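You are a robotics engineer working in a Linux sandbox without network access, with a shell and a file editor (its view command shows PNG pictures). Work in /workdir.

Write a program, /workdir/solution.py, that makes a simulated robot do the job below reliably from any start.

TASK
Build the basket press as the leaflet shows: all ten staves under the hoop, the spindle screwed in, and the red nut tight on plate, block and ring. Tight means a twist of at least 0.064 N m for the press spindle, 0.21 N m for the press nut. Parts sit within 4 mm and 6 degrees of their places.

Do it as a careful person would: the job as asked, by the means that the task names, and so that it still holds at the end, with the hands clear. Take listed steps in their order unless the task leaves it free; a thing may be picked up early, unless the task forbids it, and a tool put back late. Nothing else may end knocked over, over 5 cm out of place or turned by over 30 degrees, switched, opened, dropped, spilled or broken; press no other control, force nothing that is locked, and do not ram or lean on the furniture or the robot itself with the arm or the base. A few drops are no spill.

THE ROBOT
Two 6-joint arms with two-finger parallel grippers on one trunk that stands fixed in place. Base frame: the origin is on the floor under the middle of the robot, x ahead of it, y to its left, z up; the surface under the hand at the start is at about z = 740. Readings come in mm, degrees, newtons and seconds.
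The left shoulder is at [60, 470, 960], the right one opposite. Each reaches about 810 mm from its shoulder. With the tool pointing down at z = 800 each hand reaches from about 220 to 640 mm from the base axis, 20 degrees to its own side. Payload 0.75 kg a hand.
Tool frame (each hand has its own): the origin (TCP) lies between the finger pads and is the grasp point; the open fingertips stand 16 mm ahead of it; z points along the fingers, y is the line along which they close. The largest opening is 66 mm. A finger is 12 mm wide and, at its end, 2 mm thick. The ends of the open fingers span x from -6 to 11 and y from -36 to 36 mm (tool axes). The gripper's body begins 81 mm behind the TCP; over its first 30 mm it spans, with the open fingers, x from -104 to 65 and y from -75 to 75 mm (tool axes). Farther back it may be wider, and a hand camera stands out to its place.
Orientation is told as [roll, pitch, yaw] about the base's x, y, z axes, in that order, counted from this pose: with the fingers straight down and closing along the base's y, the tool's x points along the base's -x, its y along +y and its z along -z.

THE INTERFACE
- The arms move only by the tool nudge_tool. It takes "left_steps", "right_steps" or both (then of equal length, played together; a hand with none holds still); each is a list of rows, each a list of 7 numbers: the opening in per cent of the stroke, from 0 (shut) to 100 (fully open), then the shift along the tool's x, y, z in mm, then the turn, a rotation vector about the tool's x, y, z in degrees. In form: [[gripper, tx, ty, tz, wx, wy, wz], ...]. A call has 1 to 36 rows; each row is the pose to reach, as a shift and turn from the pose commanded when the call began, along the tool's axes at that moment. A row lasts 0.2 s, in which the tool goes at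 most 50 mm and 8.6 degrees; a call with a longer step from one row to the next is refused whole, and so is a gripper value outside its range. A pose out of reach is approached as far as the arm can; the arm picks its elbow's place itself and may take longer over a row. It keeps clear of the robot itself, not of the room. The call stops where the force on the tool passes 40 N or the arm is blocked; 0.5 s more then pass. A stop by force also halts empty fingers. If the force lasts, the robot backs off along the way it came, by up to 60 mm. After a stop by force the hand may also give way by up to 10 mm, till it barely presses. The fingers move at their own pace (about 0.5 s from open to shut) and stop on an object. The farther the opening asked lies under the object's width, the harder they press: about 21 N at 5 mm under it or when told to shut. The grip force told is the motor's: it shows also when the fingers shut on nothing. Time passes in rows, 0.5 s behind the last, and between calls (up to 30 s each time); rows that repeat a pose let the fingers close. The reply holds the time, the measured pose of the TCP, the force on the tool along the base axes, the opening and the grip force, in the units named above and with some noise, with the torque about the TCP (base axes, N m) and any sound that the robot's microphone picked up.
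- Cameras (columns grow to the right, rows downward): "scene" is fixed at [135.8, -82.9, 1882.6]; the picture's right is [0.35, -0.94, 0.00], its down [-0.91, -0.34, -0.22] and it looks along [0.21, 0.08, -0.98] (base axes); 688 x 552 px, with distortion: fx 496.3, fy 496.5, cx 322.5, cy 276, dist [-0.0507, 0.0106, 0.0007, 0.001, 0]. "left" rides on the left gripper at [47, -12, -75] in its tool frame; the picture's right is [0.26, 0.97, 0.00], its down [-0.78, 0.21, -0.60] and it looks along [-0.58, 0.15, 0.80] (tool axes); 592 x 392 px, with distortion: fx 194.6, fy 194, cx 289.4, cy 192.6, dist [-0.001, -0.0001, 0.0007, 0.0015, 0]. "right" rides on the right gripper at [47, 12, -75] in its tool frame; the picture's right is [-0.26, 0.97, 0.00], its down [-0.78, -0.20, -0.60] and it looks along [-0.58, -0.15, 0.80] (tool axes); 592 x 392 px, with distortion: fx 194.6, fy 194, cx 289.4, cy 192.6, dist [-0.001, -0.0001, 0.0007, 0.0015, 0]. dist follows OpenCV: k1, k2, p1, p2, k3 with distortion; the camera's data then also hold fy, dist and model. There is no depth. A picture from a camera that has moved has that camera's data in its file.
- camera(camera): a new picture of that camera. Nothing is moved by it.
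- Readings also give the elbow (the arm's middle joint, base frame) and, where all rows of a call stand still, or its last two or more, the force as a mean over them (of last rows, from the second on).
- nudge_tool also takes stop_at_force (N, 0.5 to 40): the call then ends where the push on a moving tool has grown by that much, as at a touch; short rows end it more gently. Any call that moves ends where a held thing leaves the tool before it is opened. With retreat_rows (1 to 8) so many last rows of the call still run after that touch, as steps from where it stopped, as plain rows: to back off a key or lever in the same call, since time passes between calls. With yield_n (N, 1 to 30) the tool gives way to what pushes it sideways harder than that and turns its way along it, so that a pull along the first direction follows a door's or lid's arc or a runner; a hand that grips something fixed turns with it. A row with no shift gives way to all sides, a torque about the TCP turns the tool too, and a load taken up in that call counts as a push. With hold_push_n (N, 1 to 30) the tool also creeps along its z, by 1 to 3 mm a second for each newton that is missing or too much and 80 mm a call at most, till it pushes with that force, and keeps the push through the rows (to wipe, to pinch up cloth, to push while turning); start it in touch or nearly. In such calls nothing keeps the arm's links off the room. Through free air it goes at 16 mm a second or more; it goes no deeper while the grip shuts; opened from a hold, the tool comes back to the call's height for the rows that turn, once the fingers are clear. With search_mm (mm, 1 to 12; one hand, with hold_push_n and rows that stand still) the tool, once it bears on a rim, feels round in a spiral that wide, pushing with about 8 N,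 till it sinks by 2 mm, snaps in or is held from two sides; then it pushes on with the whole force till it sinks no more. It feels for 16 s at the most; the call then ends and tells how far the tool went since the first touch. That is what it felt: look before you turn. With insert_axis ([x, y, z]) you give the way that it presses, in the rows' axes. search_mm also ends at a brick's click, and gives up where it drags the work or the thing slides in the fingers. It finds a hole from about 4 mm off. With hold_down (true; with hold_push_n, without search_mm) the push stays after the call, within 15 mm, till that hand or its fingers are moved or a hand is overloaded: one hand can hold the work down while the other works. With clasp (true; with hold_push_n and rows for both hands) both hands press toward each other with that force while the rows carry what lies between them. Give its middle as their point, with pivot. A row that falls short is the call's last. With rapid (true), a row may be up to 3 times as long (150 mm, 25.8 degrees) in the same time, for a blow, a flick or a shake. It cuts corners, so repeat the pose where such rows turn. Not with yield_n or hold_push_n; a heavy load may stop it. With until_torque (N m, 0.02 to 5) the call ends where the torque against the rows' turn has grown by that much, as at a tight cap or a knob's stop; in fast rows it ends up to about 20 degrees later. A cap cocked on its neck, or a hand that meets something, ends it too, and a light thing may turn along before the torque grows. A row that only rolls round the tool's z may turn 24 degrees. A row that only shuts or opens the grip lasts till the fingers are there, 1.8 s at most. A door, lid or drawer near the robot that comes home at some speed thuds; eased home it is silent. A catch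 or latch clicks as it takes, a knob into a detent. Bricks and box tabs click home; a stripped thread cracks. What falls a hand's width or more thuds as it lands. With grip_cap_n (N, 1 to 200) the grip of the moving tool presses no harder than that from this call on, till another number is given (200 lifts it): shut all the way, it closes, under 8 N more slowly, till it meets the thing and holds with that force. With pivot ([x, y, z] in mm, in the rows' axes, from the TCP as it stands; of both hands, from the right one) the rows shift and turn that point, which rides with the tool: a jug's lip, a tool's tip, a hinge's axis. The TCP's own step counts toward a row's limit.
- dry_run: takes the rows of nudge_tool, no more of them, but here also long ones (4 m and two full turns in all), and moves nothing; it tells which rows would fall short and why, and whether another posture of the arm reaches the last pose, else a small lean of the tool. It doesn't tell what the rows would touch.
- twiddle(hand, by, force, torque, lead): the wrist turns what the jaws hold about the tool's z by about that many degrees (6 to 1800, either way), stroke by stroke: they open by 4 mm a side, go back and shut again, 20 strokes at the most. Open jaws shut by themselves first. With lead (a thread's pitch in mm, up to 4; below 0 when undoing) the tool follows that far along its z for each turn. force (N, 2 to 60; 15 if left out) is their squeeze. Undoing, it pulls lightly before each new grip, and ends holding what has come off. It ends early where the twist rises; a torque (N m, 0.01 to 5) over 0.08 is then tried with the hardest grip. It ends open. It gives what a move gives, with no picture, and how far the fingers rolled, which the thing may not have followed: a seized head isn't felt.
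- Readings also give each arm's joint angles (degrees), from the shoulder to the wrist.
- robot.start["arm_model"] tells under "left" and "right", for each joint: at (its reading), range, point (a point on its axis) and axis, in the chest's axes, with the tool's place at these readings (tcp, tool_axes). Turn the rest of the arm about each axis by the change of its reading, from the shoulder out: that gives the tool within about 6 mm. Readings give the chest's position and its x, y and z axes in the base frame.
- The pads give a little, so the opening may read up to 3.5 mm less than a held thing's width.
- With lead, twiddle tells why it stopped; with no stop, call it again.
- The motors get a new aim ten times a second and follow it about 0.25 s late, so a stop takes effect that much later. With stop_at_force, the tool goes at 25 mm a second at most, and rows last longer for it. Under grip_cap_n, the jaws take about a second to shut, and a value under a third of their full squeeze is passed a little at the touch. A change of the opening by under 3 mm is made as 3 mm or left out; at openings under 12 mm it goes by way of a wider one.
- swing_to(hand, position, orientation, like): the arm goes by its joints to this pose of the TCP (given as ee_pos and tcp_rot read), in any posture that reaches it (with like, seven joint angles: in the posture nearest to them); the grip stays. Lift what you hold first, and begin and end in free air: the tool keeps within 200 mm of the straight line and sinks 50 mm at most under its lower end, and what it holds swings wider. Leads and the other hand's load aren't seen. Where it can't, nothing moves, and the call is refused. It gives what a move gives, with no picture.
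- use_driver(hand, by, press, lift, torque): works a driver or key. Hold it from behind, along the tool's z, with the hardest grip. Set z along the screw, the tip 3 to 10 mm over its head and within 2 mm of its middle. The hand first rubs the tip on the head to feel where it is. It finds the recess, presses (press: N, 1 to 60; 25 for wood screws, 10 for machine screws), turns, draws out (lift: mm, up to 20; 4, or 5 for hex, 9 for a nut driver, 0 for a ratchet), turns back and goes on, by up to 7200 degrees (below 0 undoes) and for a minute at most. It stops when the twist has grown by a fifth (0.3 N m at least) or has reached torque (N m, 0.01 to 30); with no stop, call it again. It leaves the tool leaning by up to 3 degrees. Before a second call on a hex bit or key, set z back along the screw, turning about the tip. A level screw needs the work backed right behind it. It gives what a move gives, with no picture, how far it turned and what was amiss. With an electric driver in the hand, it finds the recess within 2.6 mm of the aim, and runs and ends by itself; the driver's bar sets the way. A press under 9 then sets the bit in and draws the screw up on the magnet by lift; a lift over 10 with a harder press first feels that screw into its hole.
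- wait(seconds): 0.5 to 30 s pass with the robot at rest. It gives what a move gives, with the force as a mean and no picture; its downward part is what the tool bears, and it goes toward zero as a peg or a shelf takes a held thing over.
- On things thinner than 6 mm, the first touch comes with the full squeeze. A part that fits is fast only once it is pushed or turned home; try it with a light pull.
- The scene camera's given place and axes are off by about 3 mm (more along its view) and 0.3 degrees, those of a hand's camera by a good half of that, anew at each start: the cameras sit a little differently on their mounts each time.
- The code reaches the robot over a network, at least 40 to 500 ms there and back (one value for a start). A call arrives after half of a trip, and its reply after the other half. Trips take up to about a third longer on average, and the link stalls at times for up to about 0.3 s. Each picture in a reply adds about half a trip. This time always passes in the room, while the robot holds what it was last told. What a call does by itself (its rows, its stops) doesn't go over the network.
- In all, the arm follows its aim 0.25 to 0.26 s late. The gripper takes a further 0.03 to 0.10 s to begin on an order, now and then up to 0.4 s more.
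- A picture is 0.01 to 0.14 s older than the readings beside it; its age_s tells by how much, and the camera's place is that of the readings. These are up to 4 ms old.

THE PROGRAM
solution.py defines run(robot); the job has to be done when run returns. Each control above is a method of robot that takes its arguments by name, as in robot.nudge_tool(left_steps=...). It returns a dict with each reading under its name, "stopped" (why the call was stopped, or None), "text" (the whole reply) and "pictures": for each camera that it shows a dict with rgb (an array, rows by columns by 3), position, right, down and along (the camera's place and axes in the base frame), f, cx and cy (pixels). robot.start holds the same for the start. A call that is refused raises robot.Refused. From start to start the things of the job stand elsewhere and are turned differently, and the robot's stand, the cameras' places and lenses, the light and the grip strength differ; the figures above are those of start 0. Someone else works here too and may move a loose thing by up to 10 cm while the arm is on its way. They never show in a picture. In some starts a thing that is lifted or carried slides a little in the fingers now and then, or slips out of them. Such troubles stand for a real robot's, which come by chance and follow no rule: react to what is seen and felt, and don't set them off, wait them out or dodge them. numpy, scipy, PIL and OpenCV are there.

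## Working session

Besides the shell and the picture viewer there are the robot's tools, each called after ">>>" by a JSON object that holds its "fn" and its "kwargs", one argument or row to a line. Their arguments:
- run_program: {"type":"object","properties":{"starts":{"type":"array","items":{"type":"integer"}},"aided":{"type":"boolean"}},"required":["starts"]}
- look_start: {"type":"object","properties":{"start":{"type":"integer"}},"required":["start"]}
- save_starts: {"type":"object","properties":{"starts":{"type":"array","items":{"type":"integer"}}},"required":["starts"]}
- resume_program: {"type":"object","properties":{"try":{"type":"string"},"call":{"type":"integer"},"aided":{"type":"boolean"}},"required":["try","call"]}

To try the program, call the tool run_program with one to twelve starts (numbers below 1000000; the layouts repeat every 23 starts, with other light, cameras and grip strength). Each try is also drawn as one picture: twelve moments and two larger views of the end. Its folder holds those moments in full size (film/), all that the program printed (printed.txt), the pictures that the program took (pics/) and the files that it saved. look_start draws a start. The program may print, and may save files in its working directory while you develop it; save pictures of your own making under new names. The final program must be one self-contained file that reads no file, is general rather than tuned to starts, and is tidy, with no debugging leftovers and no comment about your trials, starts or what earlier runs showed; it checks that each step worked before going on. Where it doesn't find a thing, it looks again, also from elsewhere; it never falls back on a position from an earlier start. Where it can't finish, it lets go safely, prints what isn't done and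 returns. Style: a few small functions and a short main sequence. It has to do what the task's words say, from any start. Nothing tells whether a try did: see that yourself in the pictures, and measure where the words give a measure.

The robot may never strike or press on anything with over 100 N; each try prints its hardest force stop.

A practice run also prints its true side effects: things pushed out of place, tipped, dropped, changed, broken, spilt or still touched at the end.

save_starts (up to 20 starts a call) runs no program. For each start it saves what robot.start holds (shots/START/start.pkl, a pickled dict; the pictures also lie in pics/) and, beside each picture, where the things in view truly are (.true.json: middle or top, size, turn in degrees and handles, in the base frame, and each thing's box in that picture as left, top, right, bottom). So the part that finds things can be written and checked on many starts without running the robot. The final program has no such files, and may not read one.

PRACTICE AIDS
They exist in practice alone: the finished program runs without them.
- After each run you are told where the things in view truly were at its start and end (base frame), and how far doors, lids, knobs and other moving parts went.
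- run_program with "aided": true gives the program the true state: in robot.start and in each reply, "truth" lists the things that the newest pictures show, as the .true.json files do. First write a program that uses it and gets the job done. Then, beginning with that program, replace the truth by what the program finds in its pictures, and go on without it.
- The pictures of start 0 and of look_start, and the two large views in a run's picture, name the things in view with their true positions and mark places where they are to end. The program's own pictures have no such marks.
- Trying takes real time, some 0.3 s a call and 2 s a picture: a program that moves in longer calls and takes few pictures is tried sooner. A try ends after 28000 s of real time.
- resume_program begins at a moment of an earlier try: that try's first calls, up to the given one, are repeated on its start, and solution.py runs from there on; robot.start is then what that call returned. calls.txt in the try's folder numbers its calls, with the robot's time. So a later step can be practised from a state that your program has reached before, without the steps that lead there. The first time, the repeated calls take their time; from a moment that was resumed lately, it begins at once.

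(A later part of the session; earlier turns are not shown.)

```bash
cd /workdir && wc -l src/*.py && cat src/a_geometry.py src/b_models.py
```

```text
  221 src/a_geometry.py
   77 src/b_models.py
  309 src/c_vision.py
  187 src/d_robot.py
  214 src/e_plan.py
   57 src/e_travel.py
  125 src/f_survey.py
  236 src/g_handle.py
  125 src/h_screw.py
   55 src/i_main.py
 1606 total
"""Builds the basket press: ten staves, hoop, spindle, plate, block, ring and nut.

Every part has a small solid model. A Kalman filter fits the models' edges to the
pictures and so learns both where things are and how each arm errs. A planner picks
hand, grip and path against the same models. Units: mm, radians, newtons.
"""
from collections import namedtuple
from functools import cached_property, lru_cache
from itertools import islice, pairwise, product

import cv2
import numpy as np
from numpy import cos, pi, radians, sin
from numpy.linalg import norm
from scipy.fft import fft2, ifft2
from scipy.spatial import ConvexHull
from scipy.spatial.transform import Rotation

# ---------------------------------------------------------------- poses and kinematics

UP = np.array([0, 0, 1.])
DOWNWARD = np.diag([-1., 1, -1])
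SHOULDER = {'left': np.array([60., 470, 960]), 'right': np.array([60., -470, 960])}
JOINT_SIGN = {'left': np.array([-1., 1, 1, -1, 1, -1]), 'right': np.ones(6)}
JOINT_AXIS = [2, 1, 1, 2, 1, 2]
JOINT_OFFSET = [(0, 0, 0), (0, 0, 0), (59.55, 0, 300), (0, 0, 200), (0, 0, 100), (0, 0, 105)]
JOINT_LOW, JOINT_HIGH = radians([-120, -80, 26, -150, 10, -162]), radians([120, 67, 160, 150, 120, 162])
HAND_LENGTH = 199.75


def rot(axis, angle):
    c, s = cos(angle), sin(angle)
    return np.array([[[1, 0, 0], [0, c, -s], [0, s, c]], [[c, 0, s], [0, 1, 0], [-s, 0, c]],
                     [[c, -s, 0], [s, c, 0], [0, 0, 1]]][axis], float)


def pose(R=None, p=(0, 0, 0)):
    T = np.eye(4)
    T[:3, 3] = p
    if R is not None:
        T[:3, :3] = R
    return T


def flat(x, y, z, yaw=0.):
    return pose(rot(2, yaw), (x, y, z))


def twist(x):
    return pose(cv2.Rodrigues(np.array(x[3:], float))[0], x[:3])


def inv(T):
    return pose(T[:3, :3].T, -T[:3, :3].T @ T[:3, 3])


def tf(T, points):
    return np.asarray(points) @ T[:3, :3].T + T[:3, 3]


def shifted(T, by):
    return pose(T[:3, :3], T[:3, 3] + by)


def rotvec(R):
    return Rotation.from_matrix(R).as_rotvec()


def unit(v):
    return v / norm(v)


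def heading(v):
    return np.arctan2(v[1], v[0])


def blend(A, B, s):
    turn = twist(np.r_[0, 0, 0, s * rotvec(A[:3, :3].T @ B[:3, :3])])
    return shifted(A @ turn, s * (B[:3, 3] - A[:3, 3]))


def leaning(azimuth, tilt, roll=0.):
    """Tool axes for fingers that lean by tilt from straight down toward azimuth."""
    return rot(2, azimuth) @ rot(1, -tilt) @ DOWNWARD @ rot(2, roll)


def frames(side, q):
    """The six joint frames and, last, the tool frame."""
    out = [pose(p=SHOULDER[side])]
    for axis, offset, angle in zip(JOINT_AXIS, JOINT_OFFSET, q):
        out.append(out[-1] @ pose(rot(axis, angle), offset))
    return out[1:] + [out[-1] @ pose(p=(0, 0, HAND_LENGTH - 105))]


def fk(side, q):
    return frames(side, q)[-1]


def jacobian(side, q, point=None):
    chain = frames(side, q)
    point = chain[-1][:3, 3] if point is None else point
    axes = np.array([f[:3, a] for f, a in zip(chain, JOINT_AXIS)])
    return np.c_[np.cross(axes, point - np.array([f[:3, 3] for f in chain[:6]])), axes].T


def ik(side, T):
    """Joint angles for a tool pose, with elbow up and wrist bent forward; None if out of reach."""
    wrist = T[:3, 3] - HAND_LENGTH * T[:3, 2] - SHOULDER[side]
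    upper, kink = norm(JOINT_OFFSET[2]), np.arctan2(JOINT_OFFSET[2][0], 300)
    c = (wrist @ wrist - upper ** 2 - 300 ** 2) / (600 * upper)
    if abs(c) > 1:
        return None
    bend = np.arccos(c)
    lift = np.arctan2(norm(wrist[:2]), wrist[2]) - np.arctan2(300 * sin(bend), upper + 300 * c) - kink
    M = (rot(2, heading(wrist)) @ rot(1, lift + bend + kink)).T @ T[:3, :3]
    return np.array([heading(wrist), lift, bend + kink, heading(M[:, 2]), np.arccos(np.clip(M[2, 2], -1, 1)),
                     np.arctan2(M[2, 1], -M[2, 0])])


def gravity_load(side, q):
    """The torque of the arm's weight on each joint, in units of hand weight times metres."""
    chain = frames(side, q)
    load = np.zeros(6)
    for joints, centre, mass in ((2, chain[2][:3, 3], .87), (4, chain[4][:3, 3], 1.73), (6, tf(chain[5], (-21, 0, 0)), 1)):
        for j in range(joints):
            lever, axis = centre - chain[j][:3, 3], chain[j][:3, JOINT_AXIS[j]]
            load[j] += mass * (lever[0] * axis[1] - lever[1] * axis[0]) / 1000
    return load


# ---------------------------------------------------------------- solids

def line_points(a, b, spacing):
    return np.linspace(a, b, int(norm(np.subtract(b, a)) / spacing) + 2)


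def circle_points(radius, z, n):
    a = np.linspace(0, 2 * pi, n + 1)
    return np.c_[radius * cos(a), radius * sin(a), np.full(n + 1, z)]


class Hull:
    """A convex solid. Its edges are polylines that may show in a picture."""

    def __init__(self, corners, edges=()):
        hull = ConvexHull(corners)
        self.planes, self.lines = np.unique(hull.equations.round(5), axis=0), list(edges)
        ends = [hull.points[np.intersect1d(hull.simplices[i], hull.simplices[j])]
                for i, around in enumerate(hull.neighbors) for j in around
                if i < j and hull.equations[i, :3] @ hull.equations[j, :3] < .9999]
        self.cloud = np.vstack([line_points(a, b, 5) for a, b in ends])

    def distance(self, points):
        return (points @ self.planes[:, :3].T + self.planes[:, 3]).max(1)

    def hides(self, eye, points, pad):
        rate = (points - eye) @ self.planes[:, :3].T + 1e-9
        t = (pad - self.planes[:, :3] @ eye - self.planes[:, 3]) / rate
        return np.where(rate < 0, t, 0).max(1).clip(0) < np.where(rate > 0, t, 1).min(1).clip(None, 1)

    def edges(self, eye):
        return self.lines


def box(xs, ys, zs, bevel=None, T=np.eye(4)):
    """A box; with a bevel given, its edges are looked for in pictures, that far inside."""
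    edges = []
    if bevel is not None:
        inner = tf(T, list(product(*[(a + bevel, b - bevel) for a, b in (xs, ys, zs)])))
        edges = [inner[[i, i + step]] for step in (1, 2, 4) for i in range(8) if not i & step]
    return Hull(tf(T, list(product(xs, ys, zs))), edges)


class Tube:
    """A cylinder along the z of T, with a bore. Rims are its circles (radius, z) that show."""

    def __init__(self, radius, bottom, top, bore=0., rims=None, sides=True, T=np.eye(4)):
        self.radius, self.bottom, self.top, self.bore, self.sides = radius, bottom, top, bore, sides
        self.T, self.back = T, inv(T)
        radii = [radius, bore] if bore else [radius]
        self.rims = list(product(radii, (bottom, top))) if rims is None else rims
        levels = np.linspace(bottom, top, int((top - bottom) / 12) + 2)
        self.cloud = tf(T, np.vstack([circle_points(r, z, int(r) + 6) for r in radii for z in levels]))

    def distance(self, points):
        x, y, z = tf(self.back, points).T
        r = np.hypot(x, y)
        return np.max([r - self.radius, (self.bore or -1e3) - r, z - self.top, self.bottom - z], axis=0)

    def hides(self, eye, points, pad):
        eye = tf(self.back, eye)
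        d = tf(self.back, points) - eye + 1e-9
        a, b = (d[:, :2] ** 2).sum(1), d[:, :2] @ eye[:2]
        root = np.sqrt((b * b - a * (eye[:2] @ eye[:2] - (self.radius + pad) ** 2)).clip(0))
        low, high = np.sort([(z - eye[2]) / d[:, 2] for z in (self.bottom - pad, self.top + pad)], axis=0)
        t0, t1 = np.maximum(low, (-b - root) / a).clip(0), np.minimum(high, (-b + root) / a).clip(None, 1)
        widest = np.maximum(*[norm(eye[:2] + t[:, None] * d[:, :2], axis=1) for t in (t0, t1)])
        return (t0 < t1) & (widest > self.bore - pad)

    def edges(self, eye):
        eye = tf(self.back, eye)
        lines = [circle_points(r, z, 72) for r, z in self.rims]
        if self.sides and norm(eye[:2]) > self.radius:
            spread = np.arccos(self.radius / norm(eye[:2]))
            for a in heading(eye) + np.array([spread, -spread]):
                lines.append([(self.radius * cos(a), self.radius * sin(a), z) for z in (self.bottom, self.top)])
        return [tf(self.T, line) for line in lines]


class Body:
    """Solids that move as one."""

    def __init__(self, *solids):
        self.solids = solids
        self.cloud = np.vstack([s.cloud for s in solids])
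        self.low, self.high = self.cloud.min(0), self.cloud.max(0)
        self.middle, self.radius = (self.low + self.high) / 2, norm(self.high - self.low) / 2

    def distance(self, points, limit):
        points = points[((points > self.low - limit) & (points < self.high + limit)).all(1)]
        return min(limit, *(s.distance(points).min() for s in self.solids)) if len(points) else limit
# ---------------------------------------------------------------- the parts (origin: middle of the foot)

TABLE = 740.
FLOOR, COLLAR = 42., 60.          # heights above the table of the base's floor and of its pocket mouths
POCKET_RADIUS = 56.6
POCKETS = [flat(0, 0, 0, radians(a)) @ flat(POCKET_RADIUS, 0, FLOOR, pi / 2) for a in range(0, 360, 36)]
SLOTS = [flat(x, y, 10) for y in (-40, 40) for x in (-84, -42, 0, 42, 84)]


def outline(xs, ys, z, T=np.eye(4)):
    corners = tf(T, [(xs[0], ys[0], z), (xs[1], ys[0], z), (xs[1], ys[1], z), (xs[0], ys[1], z)])
    return [corners[[i - 1, i]] for i in range(4)]


def base_body():
    marks = outline((-85.5, -72.1), (-27.9, 27.9), FLOOR)
    for pocket in POCKETS:
        marks += outline((-15.07, 15.07), (-6.45, 6.45), COLLAR - FLOOR, pocket)
    return Body(Tube(92, 0, FLOOR, rims=[(5, FLOOR)], sides=False),
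                Tube(100, 30, 58.5, 94.2, rims=[(100, 58.5), (94.2, 58.5)], sides=False),
                Tube(69, FLOOR, COLLAR, 47.5, rims=[], sides=False),
                Hull(list(product((-118, -90), (-5, 5), (33, 51))), marks),
                *[box((85, 110), (-13, 13), (0, 10), T=flat(0, 0, 0, radians(a))) for a in (0, 120, 240)])


def stave_body():
    loops = [outline((-14 + d, 14 - d), (-5 + d, 5 - d), z) for d, z in ((2.3, 0), (.15, 2.8), (.15, 97.2), (2.3, 100))]
    uprights = [np.array([low[0], high[0]]) for low, high in zip(loops[1], loops[2])]
    return Body(Hull(np.vstack(sum(loops, [])), sum(loops, uprights)))


def nut_body():
    across = pose(rot(1, pi / 2), (0, 0, 17.5))
    wings = [Tube(5, a, b, rims=[], T=across) for a, b in ((-40, -15), (15, 40))]
    balls = [Tube(7.3, a, b, rims=[], sides=False, T=across) for a, b in ((-53, -39), (39, 53))]
    return Body(Tube(15, 0, 26, 7, rims=[(14.7, .3), (15, 24.5), (13.6, 26), (7, 26)]), *wings, *balls)


def leaflet_body(left=208):
    face = np.array([(0, left, 0), (0, -208, 0), (145, -208, 265), (145, left, 265)])
    return Body(Hull(np.r_[face, face * (0, 1, 0) + (200, 0, 0)], [face[[i - 1, i]] for i in range(4)]))


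BODIES = {
    'base': base_body(),
    'leaflet': leaflet_body(),
    'rack': Body(box((-112, 112), (-65, 65), (0, 10), 0), *[box((-112, 112), (y - 4.1, y + 4.1), (10, 28), 0) for y in (-50, -30, 30, 50)]),
    'stave': stave_body(),
    'hoop': Body(Tube(68.2, 0, 19, 64.5, rims=[(68.1, 0), (68.1, 19)]), Tube(68.2, 15, 19, 52.4, rims=[(52.4, 19)], sides=False)),
    'holder': Body(box((-31.5, 31.5), (-31.5, 31.5), (0, 6), 0), Tube(19.5, 6, 40, 8.5, rims=[(19.5, 6), (19.5, 40), (8.5, 40)])),
    'spindle': Body(Tube(6.7, 9, 142, rims=[(6.7, 9)]), Tube(4, 0, 9, rims=[(4, 0)]), Tube(5, 142, 146, rims=[(4.5, 146)], sides=False)),
    'plate': Body(Tube(46, 0, 12, 7.5, rims=[(46, 0), (46, 12)]), Tube(20.8, 12, 88, 7.5, rims=[(20.8, 12), (20.8, 86), (18.8, 88), (7.3, 88)])),
    'block': Body(Tube(26, 0, 22, 7.6, rims=[(25.6, .3), (25.4, 21.6), (8.3, 21.6)])),
    'ring': Body(Tube(18, 0, 10, 7.8, rims=[(17.8, .2), (17.6, 9.8), (9.8, 10), (7.8, 1)])),
    'nut': nut_body(),
}

# ---------------------------------------------------------------- the robot's shape

PAD, TIP = (-4, 10), 16           # the ends of the fingers along the tool's x and z
FINGER = np.array([*product(PAD, (0, 2.5), [TIP + .5]), (21, 2, -38), (21, 19, -38), *product((-23, 24), (2, 26), [-57])])
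PALM = Body(box((-28, 28), (-78, 78), (-102, -69)), box((-109, -25), (-27, 27), (-135, -77)),
            box((25, 69), (-34, 34), (-108, -68)), box((-32, 32), (-40, 40), (-225, -100)))
FOREARM = Body(box((-32, 32), (-36, 36), (-20, 300)))
UPPER_ARM = Body(box((-35, 75), (-45, 45), (0, 330)))


@lru_cache(None)
def fingers(opening):
    knuckle = np.array(list(product((-25, 29), (2, 27), (-70, -48))))
    return Body(*[Hull((part + (0, opening / 2, 0)) * (1, s, 1)) for part in (FINGER, knuckle) for s in (1, -1)])


def arm_bodies(side, q, opening, tool=None):
    chain = frames(side, q)
    tool = chain[-1] if tool is None else tool
    return [(fingers(round(opening)), tool), (PALM, tool), (FOREARM, chain[2]), (UPPER_ARM, chain[1])]
```

```bash
cd /workdir && cat src/c_vision.py
```

```text
# ---------------------------------------------------------------- what is known, and how well

ON_TABLE, IN_HAND, IN_SEAT = (2.5, 2.5, .1, .05, .05, 2), (1.2, .3, 1.2, .5, 1.5, .5), (.5, .5, 1.5, .8, .8, 1)


def adjoint(T):
    """Turns a small motion given in the frame T into one about the base's origin."""
    R = T[:3, :3]
    return np.block([[R, np.cross(T[:3, 3], R.T).T], [np.zeros((3, 3)), R]])


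class Belief:
    """Mean and covariance of all the small errors."""

    def __init__(self):
        self.x, self.P = np.zeros(0), np.zeros((0, 0))

    def add(self, size):
        self.x, self.P = np.pad(self.x, (0, size)), np.pad(self.P, (0, size))
        return np.arange(len(self.x) - size, len(self.x))

    def fade(self, index, sigma, keep=0.):
        """Keeps only that share of what was known of these errors."""
        self.x[index] *= keep
        self.P[index] *= keep
        self.P[:, index] *= keep
        self.loosen(index, np.sqrt(1 - keep ** 2) * sigma)

    def loosen(self, index, sigma):
        self.P[index, index] += np.square(sigma)


class Frame:
    """A pose that is known up to a small error, alone or riding on a parent."""

    def __init__(self, belief):
        self.belief, self.index = belief, belief.add(6)
        self.parent = self.pivot = self.rest = None

    def put(self, T, sigma, parent=None, pivot=None):
        """Sets the pose within the parent; sigma (mm, degrees) counts in the frame pivot."""
        self.parent, self.pivot = parent, T if pivot is None else pivot
        self.rest = inv(self.pivot) @ T
        self.belief.fade(self.index, np.r_[sigma[:3], radians(sigma[3:])])

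    def local(self):
        return self.pivot @ twist(self.belief.x[self.index]) @ self.rest

    def pose(self):
        return self.parent.pose() @ self.local() if self.parent else self.local()

    def motion(self):
        """How this frame moves with each error."""
        M = self.parent.motion() if self.parent else np.zeros((6, len(self.belief.x)))
        M[:, self.index] += adjoint(self.pose() @ inv(self.rest))
        return M


class Thing(Frame):
    """Something on the table, in a hand, or standing by its depth in a parent thing."""

    def __init__(self, belief, kind):
        super().__init__(belief)
        self.kind, self.body, self.depth = kind, BODIES[kind], 0.

    def loosen(self, scale):
        """Allows for its having moved a little in the ways that its support lets it."""
        sigma = IN_HAND if isinstance(self.parent, Linkage) else IN_SEAT if self.parent else ON_TABLE
        self.belief.loosen(self.index, scale * np.r_[sigma[:3], radians(sigma[3:])])


class Linkage:
    """Where a hand truly is: joints have offsets, bend under load and have play."""
    SIGMA = radians([.4, .5, .6, 1.2, 2, 1.5, .2, .3, 8, 8, 25, .4, .4, .4])
    STRAY = np.r_[.5, .5, .5, radians([.25, .25, .3])]

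    def __init__(self, belief, side, q):
        self.belief, self.side, self.q = belief, side, q
        self.index, self.stray = belief.add(14), belief.add(6)
        belief.fade(self.index, self.SIGMA)
        belief.fade(self.stray, self.STRAY)

    def note(self, q):
        self.belief.fade(self.stray, self.STRAY, np.exp(-norm(q - self.q) / .8))
        self.q = q

    def jolt(self):
        """Allows for a push on the hand having moved it within the wrist's play."""
        self.belief.loosen(self.stray, 3 * self.STRAY)

    def basis(self, q):
        load = gravity_load(self.side, q)
        return np.c_[np.eye(6), np.diag(load)[:, 1:], np.diag(np.tanh(load / [1, 1, 1, .01, .01, .004]))[:, 3:]]

    def pose(self, q=None):
        q, x = self.q if q is None else q, self.belief.x
        wrist = pose(p=(0, 0, -HAND_LENGTH))
        return fk(self.side, q + self.basis(q) @ x[self.index]) @ wrist @ twist(x[self.stray]) @ inv(wrist)

    def motion(self):
        M = np.zeros((6, len(self.belief.x)))
        M[:, self.index] = jacobian(self.side, self.q, np.zeros(3)) @ self.basis(self.q)
        M[:, self.stray] = adjoint(self.pose() @ pose(p=(0, 0, -HAND_LENGTH)))
        return M

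    def solve(self, T):
        """The joint readings at which the tool truly stands at T, or None."""
        q = ik(self.side, T @ inv(self.pose()) @ fk(self.side, self.q))
        q = ik(self.side, T) if q is None else q
        for _ in range(2):
            if q is not None:
                q = ik(self.side, T @ inv(self.pose(q)) @ fk(self.side, q))
        return q if q is not None and (q > JOINT_LOW).all() and (q < JOINT_HIGH).all() else None


# ---------------------------------------------------------------- pictures

def camera_pose(picture):
    axes = np.array([picture['right'], picture['down'], picture['along']]).T
    return pose(Rotation.from_matrix(axes).as_matrix(), picture['position'])


Fit = namedtuple('Fit', 'share count surprise uv normal offset found owner')


class View:
    """One picture, with the frame of its camera, the things about, and each arm's joints and opening."""

    def __init__(self, picture, camera, things, stances):
        self.picture, self.camera, self.things, self.stances = picture, camera, things, stances
        self.last, self.tag = None, picture.get('tag', ('s', 0))  #dbg
        self.image = cv2.GaussianBlur(picture['rgb'].astype(np.float32), (0, 0), .6)

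    def eye(self):
        link = self.camera.parent
        return link.pose(self.stances[link][0]) @ self.camera.local() if link else self.camera.pose()

    def occluders(self):
        found = [(thing.body, thing.pose(), thing) for thing in self.things]
        for link, (q, opening) in self.stances.items():
            bodies = arm_bodies(link.side, q, opening, link.pose(q))
            found += [(body, T, link) for body, T in bodies[:1 if link is self.camera.parent else None]]
        return found

    def project(self, points, C):
        p, local = self.picture, tf(inv(C), points)
        x, y = (local[..., i] / np.maximum(local[..., 2], 1.) for i in (0, 1))
        k1, k2, p1, p2, _ = p['dist']
        r = np.minimum(x * x + y * y, 4)
        radial = 1 + k1 * r + k2 * r * r
        return np.stack([p['f'] * (x * radial + 2 * p1 * x * y + p2 * (r + 2 * x * x)) + p['cx'],
                         p['fy'] * (y * radial + p1 * (r + 2 * y * y) + 2 * p2 * x * y) + p['cy']], -1)

    def inside(self, uv):
        return ((uv > 3) & (uv < np.array(self.image.shape[1::-1]) - 4)).all(-1)

    def sample(self, uv, image=None):
        maps = uv.reshape(len(uv), -1, 2).astype(np.float32)
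        image = self.image if image is None else image
        return cv2.remap(image, maps, None, cv2.INTER_CUBIC, borderMode=cv2.BORDER_REPLICATE).reshape(*uv.shape[:-1], -1)

    def pieces(self, body, T, C, length=7):
        """Short pieces of the edges that the body doesn't hide itself: three points each, in its frame."""
        eye, out = tf(inv(T), C[:3, 3]), []
        for line in (np.asarray(line) for solid in body.solids for line in solid.edges(eye)):
            n = int(np.clip(norm(np.diff(self.project(tf(T, line), C), axis=0), axis=1).sum() / length + .5, 1, 48))
            at = (np.arange(n)[:, None] + [.22, .5, .78]) / n * (len(line) - 1)
            out.append(np.stack([np.interp(at, range(len(line)), line[:, i]) for i in range(3)], -1))
        out = np.vstack(out)
        return out[~np.any([s.hides(eye, out[:, 1], -.6) for s in body.solids], axis=0)]

    def in_sight(self, points, C, screens):
        eye, seen = C[:3, 3], self.inside(self.project(points, C))
        for body, T, owner in screens:
            ray, to = points - eye, tf(T, body.middle) - eye
            along = (ray @ to / (ray * ray).sum(1)).clip(0, 1)
            near = seen & (norm(along[:, None] * ray - to, axis=1) < body.radius + 2)
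            if near.any():
                pad = .8 if isinstance(owner, Linkage) else -.3
                hidden = [s.hides(tf(inv(T), eye), tf(inv(T), points[near]), pad) for s in body.solids]
                seen[near] = ~np.any(hidden, axis=0)
        return seen

    def visible(self, thing, C, screens):
        """The middles and the pixels of the thing's pieces that nothing hides."""
        T = thing.pose()
        points = tf(T, self.pieces(thing.body, T, C))
        uv = self.project(points, C)
        keep = self.in_sight(points[:, 1], C, [s for s in screens if s[2] is not thing]) & (norm(uv[:, 2] - uv[:, 0], axis=1) > 1)
        return points[keep, 1], uv[keep]

    def edgelets(self, things):
        """Pixels, normals, sensitivity to every error, scale (px per mm) and owner of the visible pieces."""
        C, moved, screens, out = self.camera.pose(), self.camera.motion(), self.occluders(), []
        for k, thing in enumerate(things):
            middle, uv = self.visible(thing, C, screens)
            normal = (uv[:, 2] - uv[:, 0])[:, ::-1] * [1, -1]
            normal /= norm(normal, axis=1, keepdims=True)
            pull = ((self.project(middle[:, None] + .01 * np.eye(3), C) - uv[:, 1:2]) * normal[:, None]).sum(2) / .01
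            H = np.c_[pull, np.cross(middle, pull)] @ (thing.motion() - moved)
            out.append((uv, normal, H, norm(pull, axis=1), np.full(len(uv), k)))
        return [np.concatenate(column) for column in zip(*out)]

    def contrast(self, uv, normal, reach):
        """Offsets across each piece, and the colour step there as a multiple of the least that counts."""
        s = np.arange(-reach - .5, reach + .6, .5)
        colour = self.sample(uv[:, :, None] + s[:, None] * normal[:, None, None]).mean(1)
        return s[1:-1], norm(colour[:, 2:] - colour[:, :-2], axis=2) / (3 + .025 * colour[:, 1:-1].mean(2))

    def search(self, uv, normal, A, rng):
        """The errors, in units of sigma, under which the most pieces fall on edges."""
        power, V = np.linalg.eigh(A.T @ A / len(A))
        wide = power > .06
        if not wide.any():
            return np.zeros(A.shape[1])
        B, V = A @ V[:, wide], V[:, wide].T
        reach = int(np.clip(3.5 * np.percentile(norm(B, axis=1), 90), 3, 40))
        step = self.contrast(uv, normal, reach)[1]
        step = step / (step + 2.5)
        step = (step - cv2.blur(step, (17, 1))).astype(np.float32)
        rows, pixel = np.arange(len(A)), 1 / np.sqrt(power[wide])
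        swarm = np.r_[np.zeros((1, len(V))), rng.normal(size=(2500, len(V))) * 1.3]
        for blur, kept in ((1.2, 60), (1, 30), (.7, 15), (.4, 8), (.2, 1)):
            at = np.rint(2 * (swarm @ B.T + reach)).astype(int).clip(0, 4 * reach)
            score = cv2.GaussianBlur(step, (11, 1), 2 * blur)[rows, at].sum(1) - .2 * (swarm ** 2).sum(1)
            best = swarm[np.argsort(-score)[:kept]]
            jitter = np.minimum(pixel * 1.2 * blur, .5)
            swarm = np.r_[best, best[rng.integers(kept, size=700)] + rng.normal(size=(700, len(V))) * jitter]
        return best[0] @ V

    def peaks(self, uv, normal):
        """For each piece the offset and strength of the nearest edge."""
        s, step = self.contrast(uv, normal, 3)
        before, here, after = step[:, :-2], step[:, 1:-1], step[:, 2:]
        merit = np.where((here >= before) & (here > after), np.sqrt(here) * np.exp(-s[1:-1] ** 2 / 3), 0)
        rows, i = np.arange(len(uv)), merit.argmax(1)
        a, b, c = before[rows, i], here[rows, i], after[rows, i]
        return s[i + 1] + (.25 * (c - a) / np.maximum(2 * b - a - c, 1e-6)).clip(-.3, .3), b * (merit[rows, i] > 0)

    def fit(self, things, least=.5, commit=True):
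        """Fits the things' edges. Returns the share of them found, and learns from them if that is enough."""
        link = self.camera.parent
        if link is None:
            return self.adjust(things, least, commit)
        now = link.q
        link.note(self.stances[link][0])
        share = self.adjust(things, least, commit)
        link.note(now)
        return share

    def adjust(self, things, least, commit):
        belief = self.camera.belief
        self.last = None  #dbg
        start, rng = belief.x.copy(), np.random.default_rng(0)
        uv, normal, H, scale, owner = self.edgelets(things)
        if len(uv) < 6:
            return None
        used = np.flatnonzero(abs(H).max(0) > 1e-6)
        values, vectors = np.linalg.eigh(belief.P[np.ix_(used, used)] * np.outer(*[abs(H[:, used]).max(0)] * 2))
        vectors, values = vectors[:, values > 1e-6], values[values > 1e-6]
        root = belief.P[:, used] @ (abs(H[:, used]).max(0)[:, None] * vectors / np.sqrt(values))
        z = self.search(uv, normal, H @ root, rng)
        for _ in range(3):
            belief.x = start + root @ z
            uv, normal, H, scale, owner = self.edgelets(things)
            if len(uv) < 6:
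                belief.x = start
                return None
            offset, strength = self.peaks(uv, normal)
            A, left, spread = H @ root, offset, np.hypot(.3, .2 * scale)
            wanted = offset + A @ z
            for _ in range(4):
                weight = strength ** 2 / (strength ** 2 + 3) / (1 + (left / (1.5 * spread)) ** 2) ** 2 / (1.5 * spread) ** 2
                information = np.eye(len(z)) + A.T @ (weight[:, None] * A)
                z = np.linalg.solve(information, A.T @ (weight * wanted))
                left = wanted - A @ z
        found = (strength > 1) & (abs(left) < 2 * spread)
        self.last = Fit(found.mean(), found.sum(), norm(z), uv[:, 1], normal, offset, found, owner)
        belief.x = start
        if found.mean() >= least and commit:
            belief.x = start + root @ z
            belief.P = belief.P - root @ (np.eye(len(z)) - np.linalg.inv(information)) @ root.T
        return found.mean()


def fit_all(views, things, least=.5):
    """Fits the things in several pictures, the clearest first. Returns the share of their edges found."""
    if len(views) > 1:
        trials = [(view.last.count * share ** 3, view) for view in views if (share := view.fit(things, commit=False))]
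        views = [view for _, view in sorted(trials, key=lambda trial: -trial[0])]
    found = [view.last.found for view in views if view.fit(things, least) is not None]
    return sum(map(sum, found)) / (sum(map(len, found)) + 5)


def refit(views, things):
    """As fit_all, but takes the first thing to have moved where that explains clearly more edges."""
    belief, best = things[0].belief, (-1,)
    x, P = belief.x, belief.P
    for scale in (0, 2, 5):
        belief.x, belief.P = x.copy(), P.copy()
        things[0].loosen(scale)
        share = fit_all(views, things)
        if share > best[0] + .08:
            best = share, belief.x, belief.P
        if best[0] > .72:
            break
    share, belief.x, belief.P = best
    say('    fit', things[0].kind, len(things), '%.2f' % share, scale, [v.last and '%s%d:%.2f/%d' % (v.tag[0][0], v.tag[1], v.last.share, len(v.last.found)) for v in views])  #dbg
    return share
```

```bash
cd /workdir && cat src/d_robot.py src/e_plan.py
```

```text
# ---------------------------------------------------------------- the robot

OPEN = 66.
NOWHERE = flat(5000, 0, TABLE)


class Trouble(Exception):
    """A step did not go as planned."""


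def sag(side, q):
    """How far each joint hangs off its command, and the half width of its friction band around that."""
    middle = radians(gravity_load(side, q) * [0, .79, .52, 4.3, 3.3, 8])
    return middle, radians([.16, .27, .38, .18, .3, .18]) + [0, .5 * abs(middle[1]), 0, 0, 0, 0]


class Arm:
    """Commands one arm so that its soft joints come to rest at the readings that are wanted."""

    def __init__(self, cell, side):
        self.cell, self.side, self.held, self.opening = cell, side, None, OPEN
        start = cell.robot.start
        self.link = Linkage(cell.belief, side, np.zeros(6))
        self.read(start)
        self.mount = inv(self.told(start)) @ camera_pose(start['pictures'][side])
        self.camera = Frame(cell.belief)
        self.camera.put(self.mount, (1, 1, 1.5, .12, .12, .12), self.link)
        self.guess_aim()

    @property
    def q(self):
        return self.link.q

    def told(self, reply):
        turn = Rotation.from_euler('xyz', reply[self.side + '_tcp_rot'], degrees=True)
        return pose(turn.as_matrix() @ DOWNWARD, reply[self.side + '_ee_pos'])

    def read(self, reply):
        """Takes in the readings; the tool's pose sharpens the rounded joint angles."""
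        q = radians(np.delete(reply[self.side + '_joint angles'], 2)) * JOINT_SIGN[self.side]
        T, F = self.told(reply), fk(self.side, q)
        weight = np.r_[[1 / 130] * 3, 1, 1, 1]
        A, miss = jacobian(self.side, q) * weight[:, None], np.r_[T[:3, 3] - F[:3, 3], rotvec(T[:3, :3] @ F[:3, :3].T)]
        self.link.note(q + np.linalg.solve(A.T @ A + np.eye(6), A.T @ (miss * weight)))
        self.width, self.force = reply[self.side + '_gripper_width'], np.array(reply[self.side + '_contact_force'])

    def guess_aim(self):
        self.aim, self.play = self.q - sag(self.side, self.q)[0], np.zeros(6)

    def send(self, poses, **options):
        """Commands these poses in turn. Returns whether the torque given as a limit ended the move."""
        for i in range(0, len(poses), 36):
            rows = [inv(fk(self.side, self.aim)) @ T for T in poses[i:i + 36]]
            rows = [[self.opening / OPEN * 100, *T[:3, 3].tolist(), *np.degrees(rotvec(T[:3, :3])).round(5).tolist()]
                    for T in rows]
            stopped = self.cell.call('nudge_tool', **{self.side + '_steps': rows}, **options)
            aim = ik(self.side, poses[i + len(rows) - 1])
            if stopped or aim is None:
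                self.guess_aim()
                if stopped and 'torque grew' in stopped:
                    return True
                raise Trouble(f'the {self.side} arm stopped: {stopped or "out of reach"}')
            self.aim = aim
        return False

    def grip(self, opening, **options):
        self.opening = min(opening, OPEN)
        self.send([fk(self.side, self.aim)] * 3, **options)

    def shift(self, by):
        """Shifts the command alone, to take back a push."""
        if norm(by) > 2:
            self.send([shifted(fk(self.side, self.aim), by)])

    def swing(self, q):
        """Goes through free air, straight in the joints."""
        middle, band = sag(self.side, q)
        aim = q - middle + np.sign(q - self.q) * band
        T = fk(self.side, aim)
        try:
            stopped = self.cell.call(
                'swing_to', hand=self.side, position=T[:3, 3].tolist(),
                orientation=Rotation.from_matrix(T[:3, :3] @ DOWNWARD).as_euler('xyz', degrees=True).tolist(),
                like=np.insert(np.degrees(aim * JOINT_SIGN[self.side]), 2, 0).tolist())
        except self.cell.robot.Refused:
            return self.follow(np.linspace(self.q, q, int(abs(q - self.q).sum() / .06) + 2)[1:])
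        if stopped:
            self.guess_aim()
            raise Trouble(f'the {self.side} arm stopped: {stopped}')
        self.aim, self.play = aim, np.clip(aim + middle - self.q, -band, band)

    def follow(self, path, **options):
        """Passes these joint readings, each joint led by its friction in the way that it moves."""
        before, play, poses = self.q, self.play, [fk(self.side, self.aim)]
        for last, q in zip([before, *path], path):
            middle, band = sag(self.side, q)
            play = np.clip(play + 10 * (q - last), -band, band)
            A, B = poses[-1], fk(self.side, q - middle + play)
            n = int(max(norm(B[:3, 3] - A[:3, 3]) / 45, norm(rotvec(A[:3, :3].T @ B[:3, :3])) / .14)) + 1
            poses += [blend(A, B, (i + 1) / n) for i in range(n)]
        if self.send(poses[1:], **options):
            return True
        self.play = np.where(abs(self.q - before) > .008, play, np.clip(self.aim + middle - self.q, -band, band))
        return False

    def trace(self, poses, **options):
        """Takes the tool through these true poses."""
        path = [self.link.solve(T) for T in poses]
        if any(q is None for q in path):
            raise Trouble(f'a place is out of the {self.side} arm\'s reach')
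        return self.follow(path, **options)

    def line(self, T, step=10):
        A = self.link.pose()
        n = int(max(norm(T[:3, 3] - A[:3, 3]) / step, norm(rotvec(A[:3, :3].T @ T[:3, :3])) / .06)) + 1
        self.trace([blend(A, T, (i + 1) / n) for i in range(n)])

    def slide(self, point, shift):
        """Moves a point that rides with the hand by a small shift, without turning the command."""
        before, aim, play, rng = self.q, self.aim, self.play, np.random.default_rng(0)
        effect = jacobian(self.side, before, point)[:3]
        cause, band = np.linalg.inv(jacobian(self.side, aim))[:, :3], sag(self.side, before)[1]
        poses, gone = [fk(self.side, aim)], np.zeros(3)
        for move in np.linspace(gone, shift, int(norm(shift) / 3) + 3)[1:]:
            best = want = move - gone
            for spread in (6, 3, 1.5, .7, .3, .1):
                shifts = np.r_[[best, 0 * best], best + rng.normal(size=(300, 3)) * spread]
                led = shifts @ cause.T + play
                result = (led - np.clip(led, -band, band)) @ effect.T
                i = ((((result - want) * [1, 1, .4]) ** 2).sum(1) + .002 * ((shifts - want) ** 2).sum(1)).argmin()
                best = shifts[i]
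            gone, play = gone + result[i], np.clip(led[i], -band, band)
            poses.append(shifted(poses[-1], best))
        self.send(poses[1:])
        moved, led = self.q - before, self.aim - aim
        self.play = np.where((abs(moved) > .0015) & (moved * led > 0), np.sign(moved) * band,
                             np.clip(self.play + led - moved, -band, band))

    def settle(self, point, goal, tolerance=.5):
        """Brings a point, given in the tool's frame, to the goal, going by the readings."""
        for _ in range(3):
            at = tf(self.link.pose(), point)
            if norm((goal - at) * [1, 1, .4]) > tolerance:
                self.slide(at, goal - at)


class Cell:
    """The robot, the things on its table, and what is known about them."""

    def __init__(self, robot):
        self.robot, self.belief, self.things, self.fitted, self.fences = robot, Belief(), [], [], []
        self.arms = [Arm(self, side) for side in SHOULDER]
        self.overhead = Frame(self.belief)
        self.overhead.put(camera_pose(robot.start['pictures']['scene']), (2.5, 2.5, 5, .25, .25, .25))

    def other(self, arm):
        return self.arms[arm is self.arms[0]]

    def add(self, kind, parent=None, local=NOWHERE, depth=0.):
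        """A new thing: far away until it is found, or in its place in a parent."""
        thing = Thing(self.belief, kind)
        thing.put(local, (.3, .3, .1, .3, .2, .3), parent)
        thing.depth = depth
        self.things.append(thing)
        return thing

    def the(self, kind):
        return next(thing for thing in self.things if thing.kind == kind)

    def kit(self, thing):
        return [thing] + [t for t in self.things if t.parent is thing]

    def call(self, tool, **arguments):
        reply = getattr(self.robot, tool)(**arguments)
        for arm in self.arms:
            arm.read(reply)
        return reply['stopped']

    def view(self, arm=None, picture=None):
        """A new picture from that arm's camera, or from the scene camera."""
        if picture is None:
            name = arm.side if arm else 'scene'
            picture = self.robot.camera(camera=name)['pictures'][name]
            q = ik(arm.side, camera_pose(picture) @ inv(arm.mount)) if arm else None
            if q is not None and abs(q - arm.q).max() < .1:
                arm.link.note(q)
        return View(picture, arm.camera if arm else self.overhead, self.things, {a.link: (a.q, a.width) for a in self.arms})
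# ---------------------------------------------------------------- free space

ROOMY = 18.                       # the least gap kept while swinging
REST = {side: ik(side, pose(leaning(0, 0), (270, y, 1090))) for side, y in (('left', 400), ('right', -400))}


class Space:
    """What one arm has to keep clear of: things, fences, and the other arm as it stands or in the postures given."""

    def __init__(self, cell, arm, postures=None, without=(), loaded=True):
        self.arm, other = arm, cell.other(arm)
        solids = [(t.body, t.pose(), 0) for t in cell.things if t is not arm.held and t not in without]
        solids += [(b, T, 0) for b, T in cell.fences]
        for q in [other.q] if postures is None else postures:
            solids += [(b, T, 12) for b, T in arm_bodies(other.side, q, other.opening, other.link.pose(q))]
        self.solids = [(b, inv(T), tf(T, b.cloud), pad) for b, T, pad in solids]
        self.centres = np.array([tf(T, b.middle) for b, T, _ in solids])
        self.radii = np.array([b.radius + pad for b, _, pad in solids])
        self.load = [(arm.held.body, arm.held.local())] if arm.held and loaded else []

    def gap(self, q, opening, gap=ROOMY):
        """The least gap at these joint readings, up to the one given."""
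        tool = self.arm.link.pose(q)
        for body, T in arm_bodies(self.arm.side, q, opening, tool) + [(b, tool @ T) for b, T in self.load]:
            cloud, back = tf(T, body.cloud), inv(T)
            gap = min(gap, cloud[:, 2].min() - TABLE)
            for i in np.flatnonzero(norm(self.centres - tf(T, body.middle), axis=1) < self.radii + body.radius + gap):
                other, to_other, points, pad = self.solids[i]
                gap = min(other.distance(tf(to_other, cloud), gap + pad), body.distance(tf(back, points), gap + pad)) - pad
        return gap

    def way_out(self, T, opening, shortest=36):
        """The straight shift that takes the hand from T into the open with most room to spare, or None."""
        q = self.arm.link.solve(T)
        if q is None:
            return None
        floor, home = min(self.gap(q, opening) - .7, 4), heading(SHOULDER[self.arm.side] - T[:3, 3])
        ways = [UP, -T[:3, 2]] + [rot(2, home + radians(a)) @ rot(1, radians(t)) @ UP
                                  for t, a in product((25, 55, 80), (0, 50, -50, 100, -100, 180))]
        best, least = None, np.inf
        for k, way in enumerate(ways):
            cost = 60. * (k > 1)
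            for length in (6, 12, 24, 36, 50, 65, 80, 100, 120, 145):
                q = self.arm.link.solve(shifted(T, length * way))
                gap = -np.inf if q is None else self.gap(q, opening)
                cost += (ROOMY - gap) ** 2 + 10
                if gap < floor or cost > least:
                    break
                if gap >= ROOMY - 2 and length >= shortest:
                    best, least = length * way, cost
                    break
        return best

    def passable(self, stops, floor, widest):
        """Whether the gap stays over floor, and grows up to widest away from the ends."""
        legs = [np.linspace(a, b, int(abs(b - a) @ [600, 600, 500, 200, 300, 110] / 25) + 2)[1:] for a, b in pairwise(stops)]
        path = np.vstack(legs)[:-1]
        needs = [min(floor + 3 * min(i, len(path) - 1 - i), widest) for i in range(len(path))]
        return all(self.gap(q, self.arm.width, need) > need - .1 for q, need in zip(path, needs))

    def route(self, a, b):
        """Stops between which the arm can swing from a to b, or None."""
        floor = min(self.gap(q, self.arm.width) for q in (a, b)) - 3
        raised = np.array([0, -1., 0, 0, 0, 0])
        routes = [[a + i * raised] * (i > 0) + [b + j * raised] * (j > 0) + [b]
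                  for i, j in sorted(product((0, .15, .35), repeat=2), key=sum)]
        routes += [stops[:-2] + [REST[self.arm.side]] + stops[-2:] for stops in routes[::-2]]
        return next((stops for widest in (40, floor) for stops in routes if self.passable([a] + stops, floor, widest)), None)


# ---------------------------------------------------------------- grips

Grip = namedtuple('Grip', 'tool width spread cost')


def pinch(azimuth, tilt, low, level, y=0.):
    """Tool pose whose finger ends reach down to low and lie squarely on the part's axis at the height level."""
    slope, rise, R = np.tan(abs(tilt)) + 1e-6, level - low, leaning(azimuth, tilt)
    behind, ahead = min(rise * slope, 14), np.clip(min(rise / slope, 14 / cos(tilt) - rise * slope), 0, 14)
    forward = np.copysign(1, tilt) * np.array([cos(azimuth), sin(azimuth), 0])
    return pose(R, (0, y, low) - forward * (ahead - behind) / 2 - R @ (PAD[int(tilt >= 0)], 0, TIP))


def family(width, spread, low, level, cost=0., azimuth=0, y=0., tilts=range(-60, 81, 10)):
    """Grips that differ in tilt; a positive tilt keeps the camera under the fingers, where it sees the part."""
    return [Grip(pinch(radians(azimuth), radians(t), low, level, y), width, spread, cost + ((t - 20) / 25) ** 2 + 2 * (t < 0))
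            for t in tilts]


GRIPS = {
    'stave': [g for low, level, cost in ((78, 89, 0), (86, 93, 1), (90, 95, 3))
              for g in family(10, 20, low, level, cost) + family(28, 35, low, level, cost + 1, 90)],
    'hoop': [g for y in (60.3, -60.3) for g in family(16, 26, 3, 15, y=y)],
    'spindle': family(13.4, 30, 118, 132, tilts=range(0, 81, 10)),
    'plate': family(41.6, 56, 62, 75) + family(41.6, 56, 73, 81, 1),
    'block': family(52, OPEN, 5, 13),
    'ring': family(36, 50, 3, 7),
    'nut': [g for a in range(-40, 41, 20) for g in family(30, 44, 5, 14, (a / 40) ** 2, a, tilts=range(-20, 71, 10))],
}
PASSING_GRIPS = family(13.4, 30, 58, 68, tilts=(40, 50, 60, 70))      # these leave the spindle's top to the other hand
SYMMETRY = {'stave': 2, 'nut': 2}


def evenly(count):
    """Angles round the circle, each at no cost."""
    return {2 * pi * i / count: 0 for i in range(count)}


# ---------------------------------------------------------------- choosing hand and grip

class Seat(namedtuple('Seat', 'parent local angles mouth drops sweep', defaults=[0])):
    """A place for a part, at local on parent or on the table, that takes it at any of the angles (at their cost).

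    The part meets it from the height mouth on, may be let go at one of the heights drops,
    and is given a first clockwise sweep if it is to be screwed.
    """

    def pose(self, height=0., angle=0.):
        return (self.parent.pose() if self.parent else np.eye(4)) @ self.local @ flat(0, 0, height, angle)


End = namedtuple('End', 'cost choice poses')
Plan = namedtuple('Plan', 'cost arm grip take give')
CLEAR_RAY = rot(1, radians(-13)) @ UP      # where a hand camera looks past its fingers
HOVER = 14.                       # how high over the mouth a part arrives


def strain(q):
    """How awkward a posture is: elbow nearly straight, wrist nearly straight, or a joint near its stop."""
    if q is None or (q < JOINT_LOW).any() or (q > JOINT_HIGH).any():
        return np.inf
    near = np.maximum(radians(20) - np.minimum(q - JOINT_LOW, JOINT_HIGH - q), 0)
    return (near ** 3).sum() / radians(8) ** 3 + (q[3] / radians(70)) ** 2


def cramp(gap):
    return np.inf if gap < 1.2 else (max(0, 7 - gap) / 2) ** 2


def takes(things, grip):
    for thing in things:
        T = thing.pose()
        for angle in evenly(SYMMETRY.get(thing.kind, 24)):
            tool = T @ flat(0, 0, 0, angle) @ grip.tool
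            yield End(0, (thing, angle), [tool, shifted(tool, (thing.depth + 8) * UP)])


def gives(seat, grip):
    T = seat.pose()
    for (angle, cost), drop in product(seat.angles.items(), seat.drops):
        stages = (drop, angle), (seat.mouth + HOVER, angle), (drop, angle - seat.sweep)
        poses = [T @ flat(0, 0, *stage) @ grip.tool for stage in stages[:3 if seat.sweep else 2]]
        yield End(cost + (drop - seat.drops[0]) / 5, (angle, drop), poses)


def rated(arm, ends):
    """The ends within reach, with their strain added, the easiest first."""
    bias = inv(arm.link.pose(REST[arm.side])) @ fk(arm.side, REST[arm.side])
    ends = [e._replace(cost=e.cost + max(strain(ik(arm.side, T @ bias)) for T in e.poses)) for e in ends]
    return sorted((e for e in ends if e.cost < np.inf), key=lambda e: e.cost)


def roomiest(space, grip, ends, limit):
    """Of rated ends the best once the gaps count too; its cost is infinite if none stays under limit."""
    best = End(np.inf, None, [])
    for end in ends:
        if end.cost >= min(limit, best.cost):
            break
        postures = [space.arm.link.solve(T) for T in end.poses]
        if all(q is not None for q in postures):
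            cost = end.cost + cramp(min(space.gap(q, grip.spread) for q in postures))
            if cost < min(limit, best.cost) and space.way_out(end.poses[0], grip.spread) is not None:
                best = end._replace(cost=cost)
    return best


def choose(cell, things, seat, grips, arms):
    """The best plan to take one of the things and put it on the seat. Either may be left out."""
    free, options = [End(0, None, [])], []
    for arm, grip in product(arms, grips):
        giving = rated(arm, gives(seat, grip)) if seat else free
        taking = giving and (rated(arm, takes(things, grip)) if things else free)
        if taking:
            options.append(Plan(grip.cost + taking[0].cost + giving[0].cost, arm, grip, taking, giving))
    best, spaces = Plan(60., None, None, None, None), {}
    for arm in arms:
        other = cell.other(arm)
        parked = [REST[other.side]]
        spaces[arm] = Space(cell, arm, None if other.held else parked), Space(cell, arm, parked, things)
    for bound, arm, grip, taking, giving in sorted(options, key=lambda plan: plan.cost):
        if bound >= best.cost:
            break
        room = best.cost - grip.cost
        give = roomiest(spaces[arm][1], grip, giving, room - taking[0].cost) if seat else free[0]
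        take = roomiest(spaces[arm][0], grip, taking, room - give.cost) if things else free[0]
        if take.cost + give.cost < room:
            best = Plan(grip.cost + take.cost + give.cost, arm, grip, take, give)
    return best


def vantage(cell, arm, things, postures=None):
    """The posture in which the arm's camera sees most edges of the things, or None."""
    space, target = Space(cell, arm, postures), tf(things[0].pose(), things[0].body.middle)
    view = cell.view(arm, cell.robot.start['pictures'][arm.side])
    best, most = None, 0
    for turn, tilt, distance in product(range(-45, 46, 15), (15, 35, 55, 70), (200, 260, 340, 450)):
        R = leaning(heading(target - SHOULDER[arm.side]) + radians(turn), radians(tilt))
        q = arm.link.solve(pose(R, target - R @ (distance * CLEAR_RAY + arm.mount[:3, 3])))
        if strain(q) < 6 and space.gap(q, OPEN, 30) > 29:
            view.stances[arm.link] = q, OPEN
            screens = view.occluders()
            seen = sum(np.sqrt(len(view.visible(thing, view.eye(), screens)[0])) for thing in things)
            best, most = (q, seen) if seen > most else (best, most)
    return best
```

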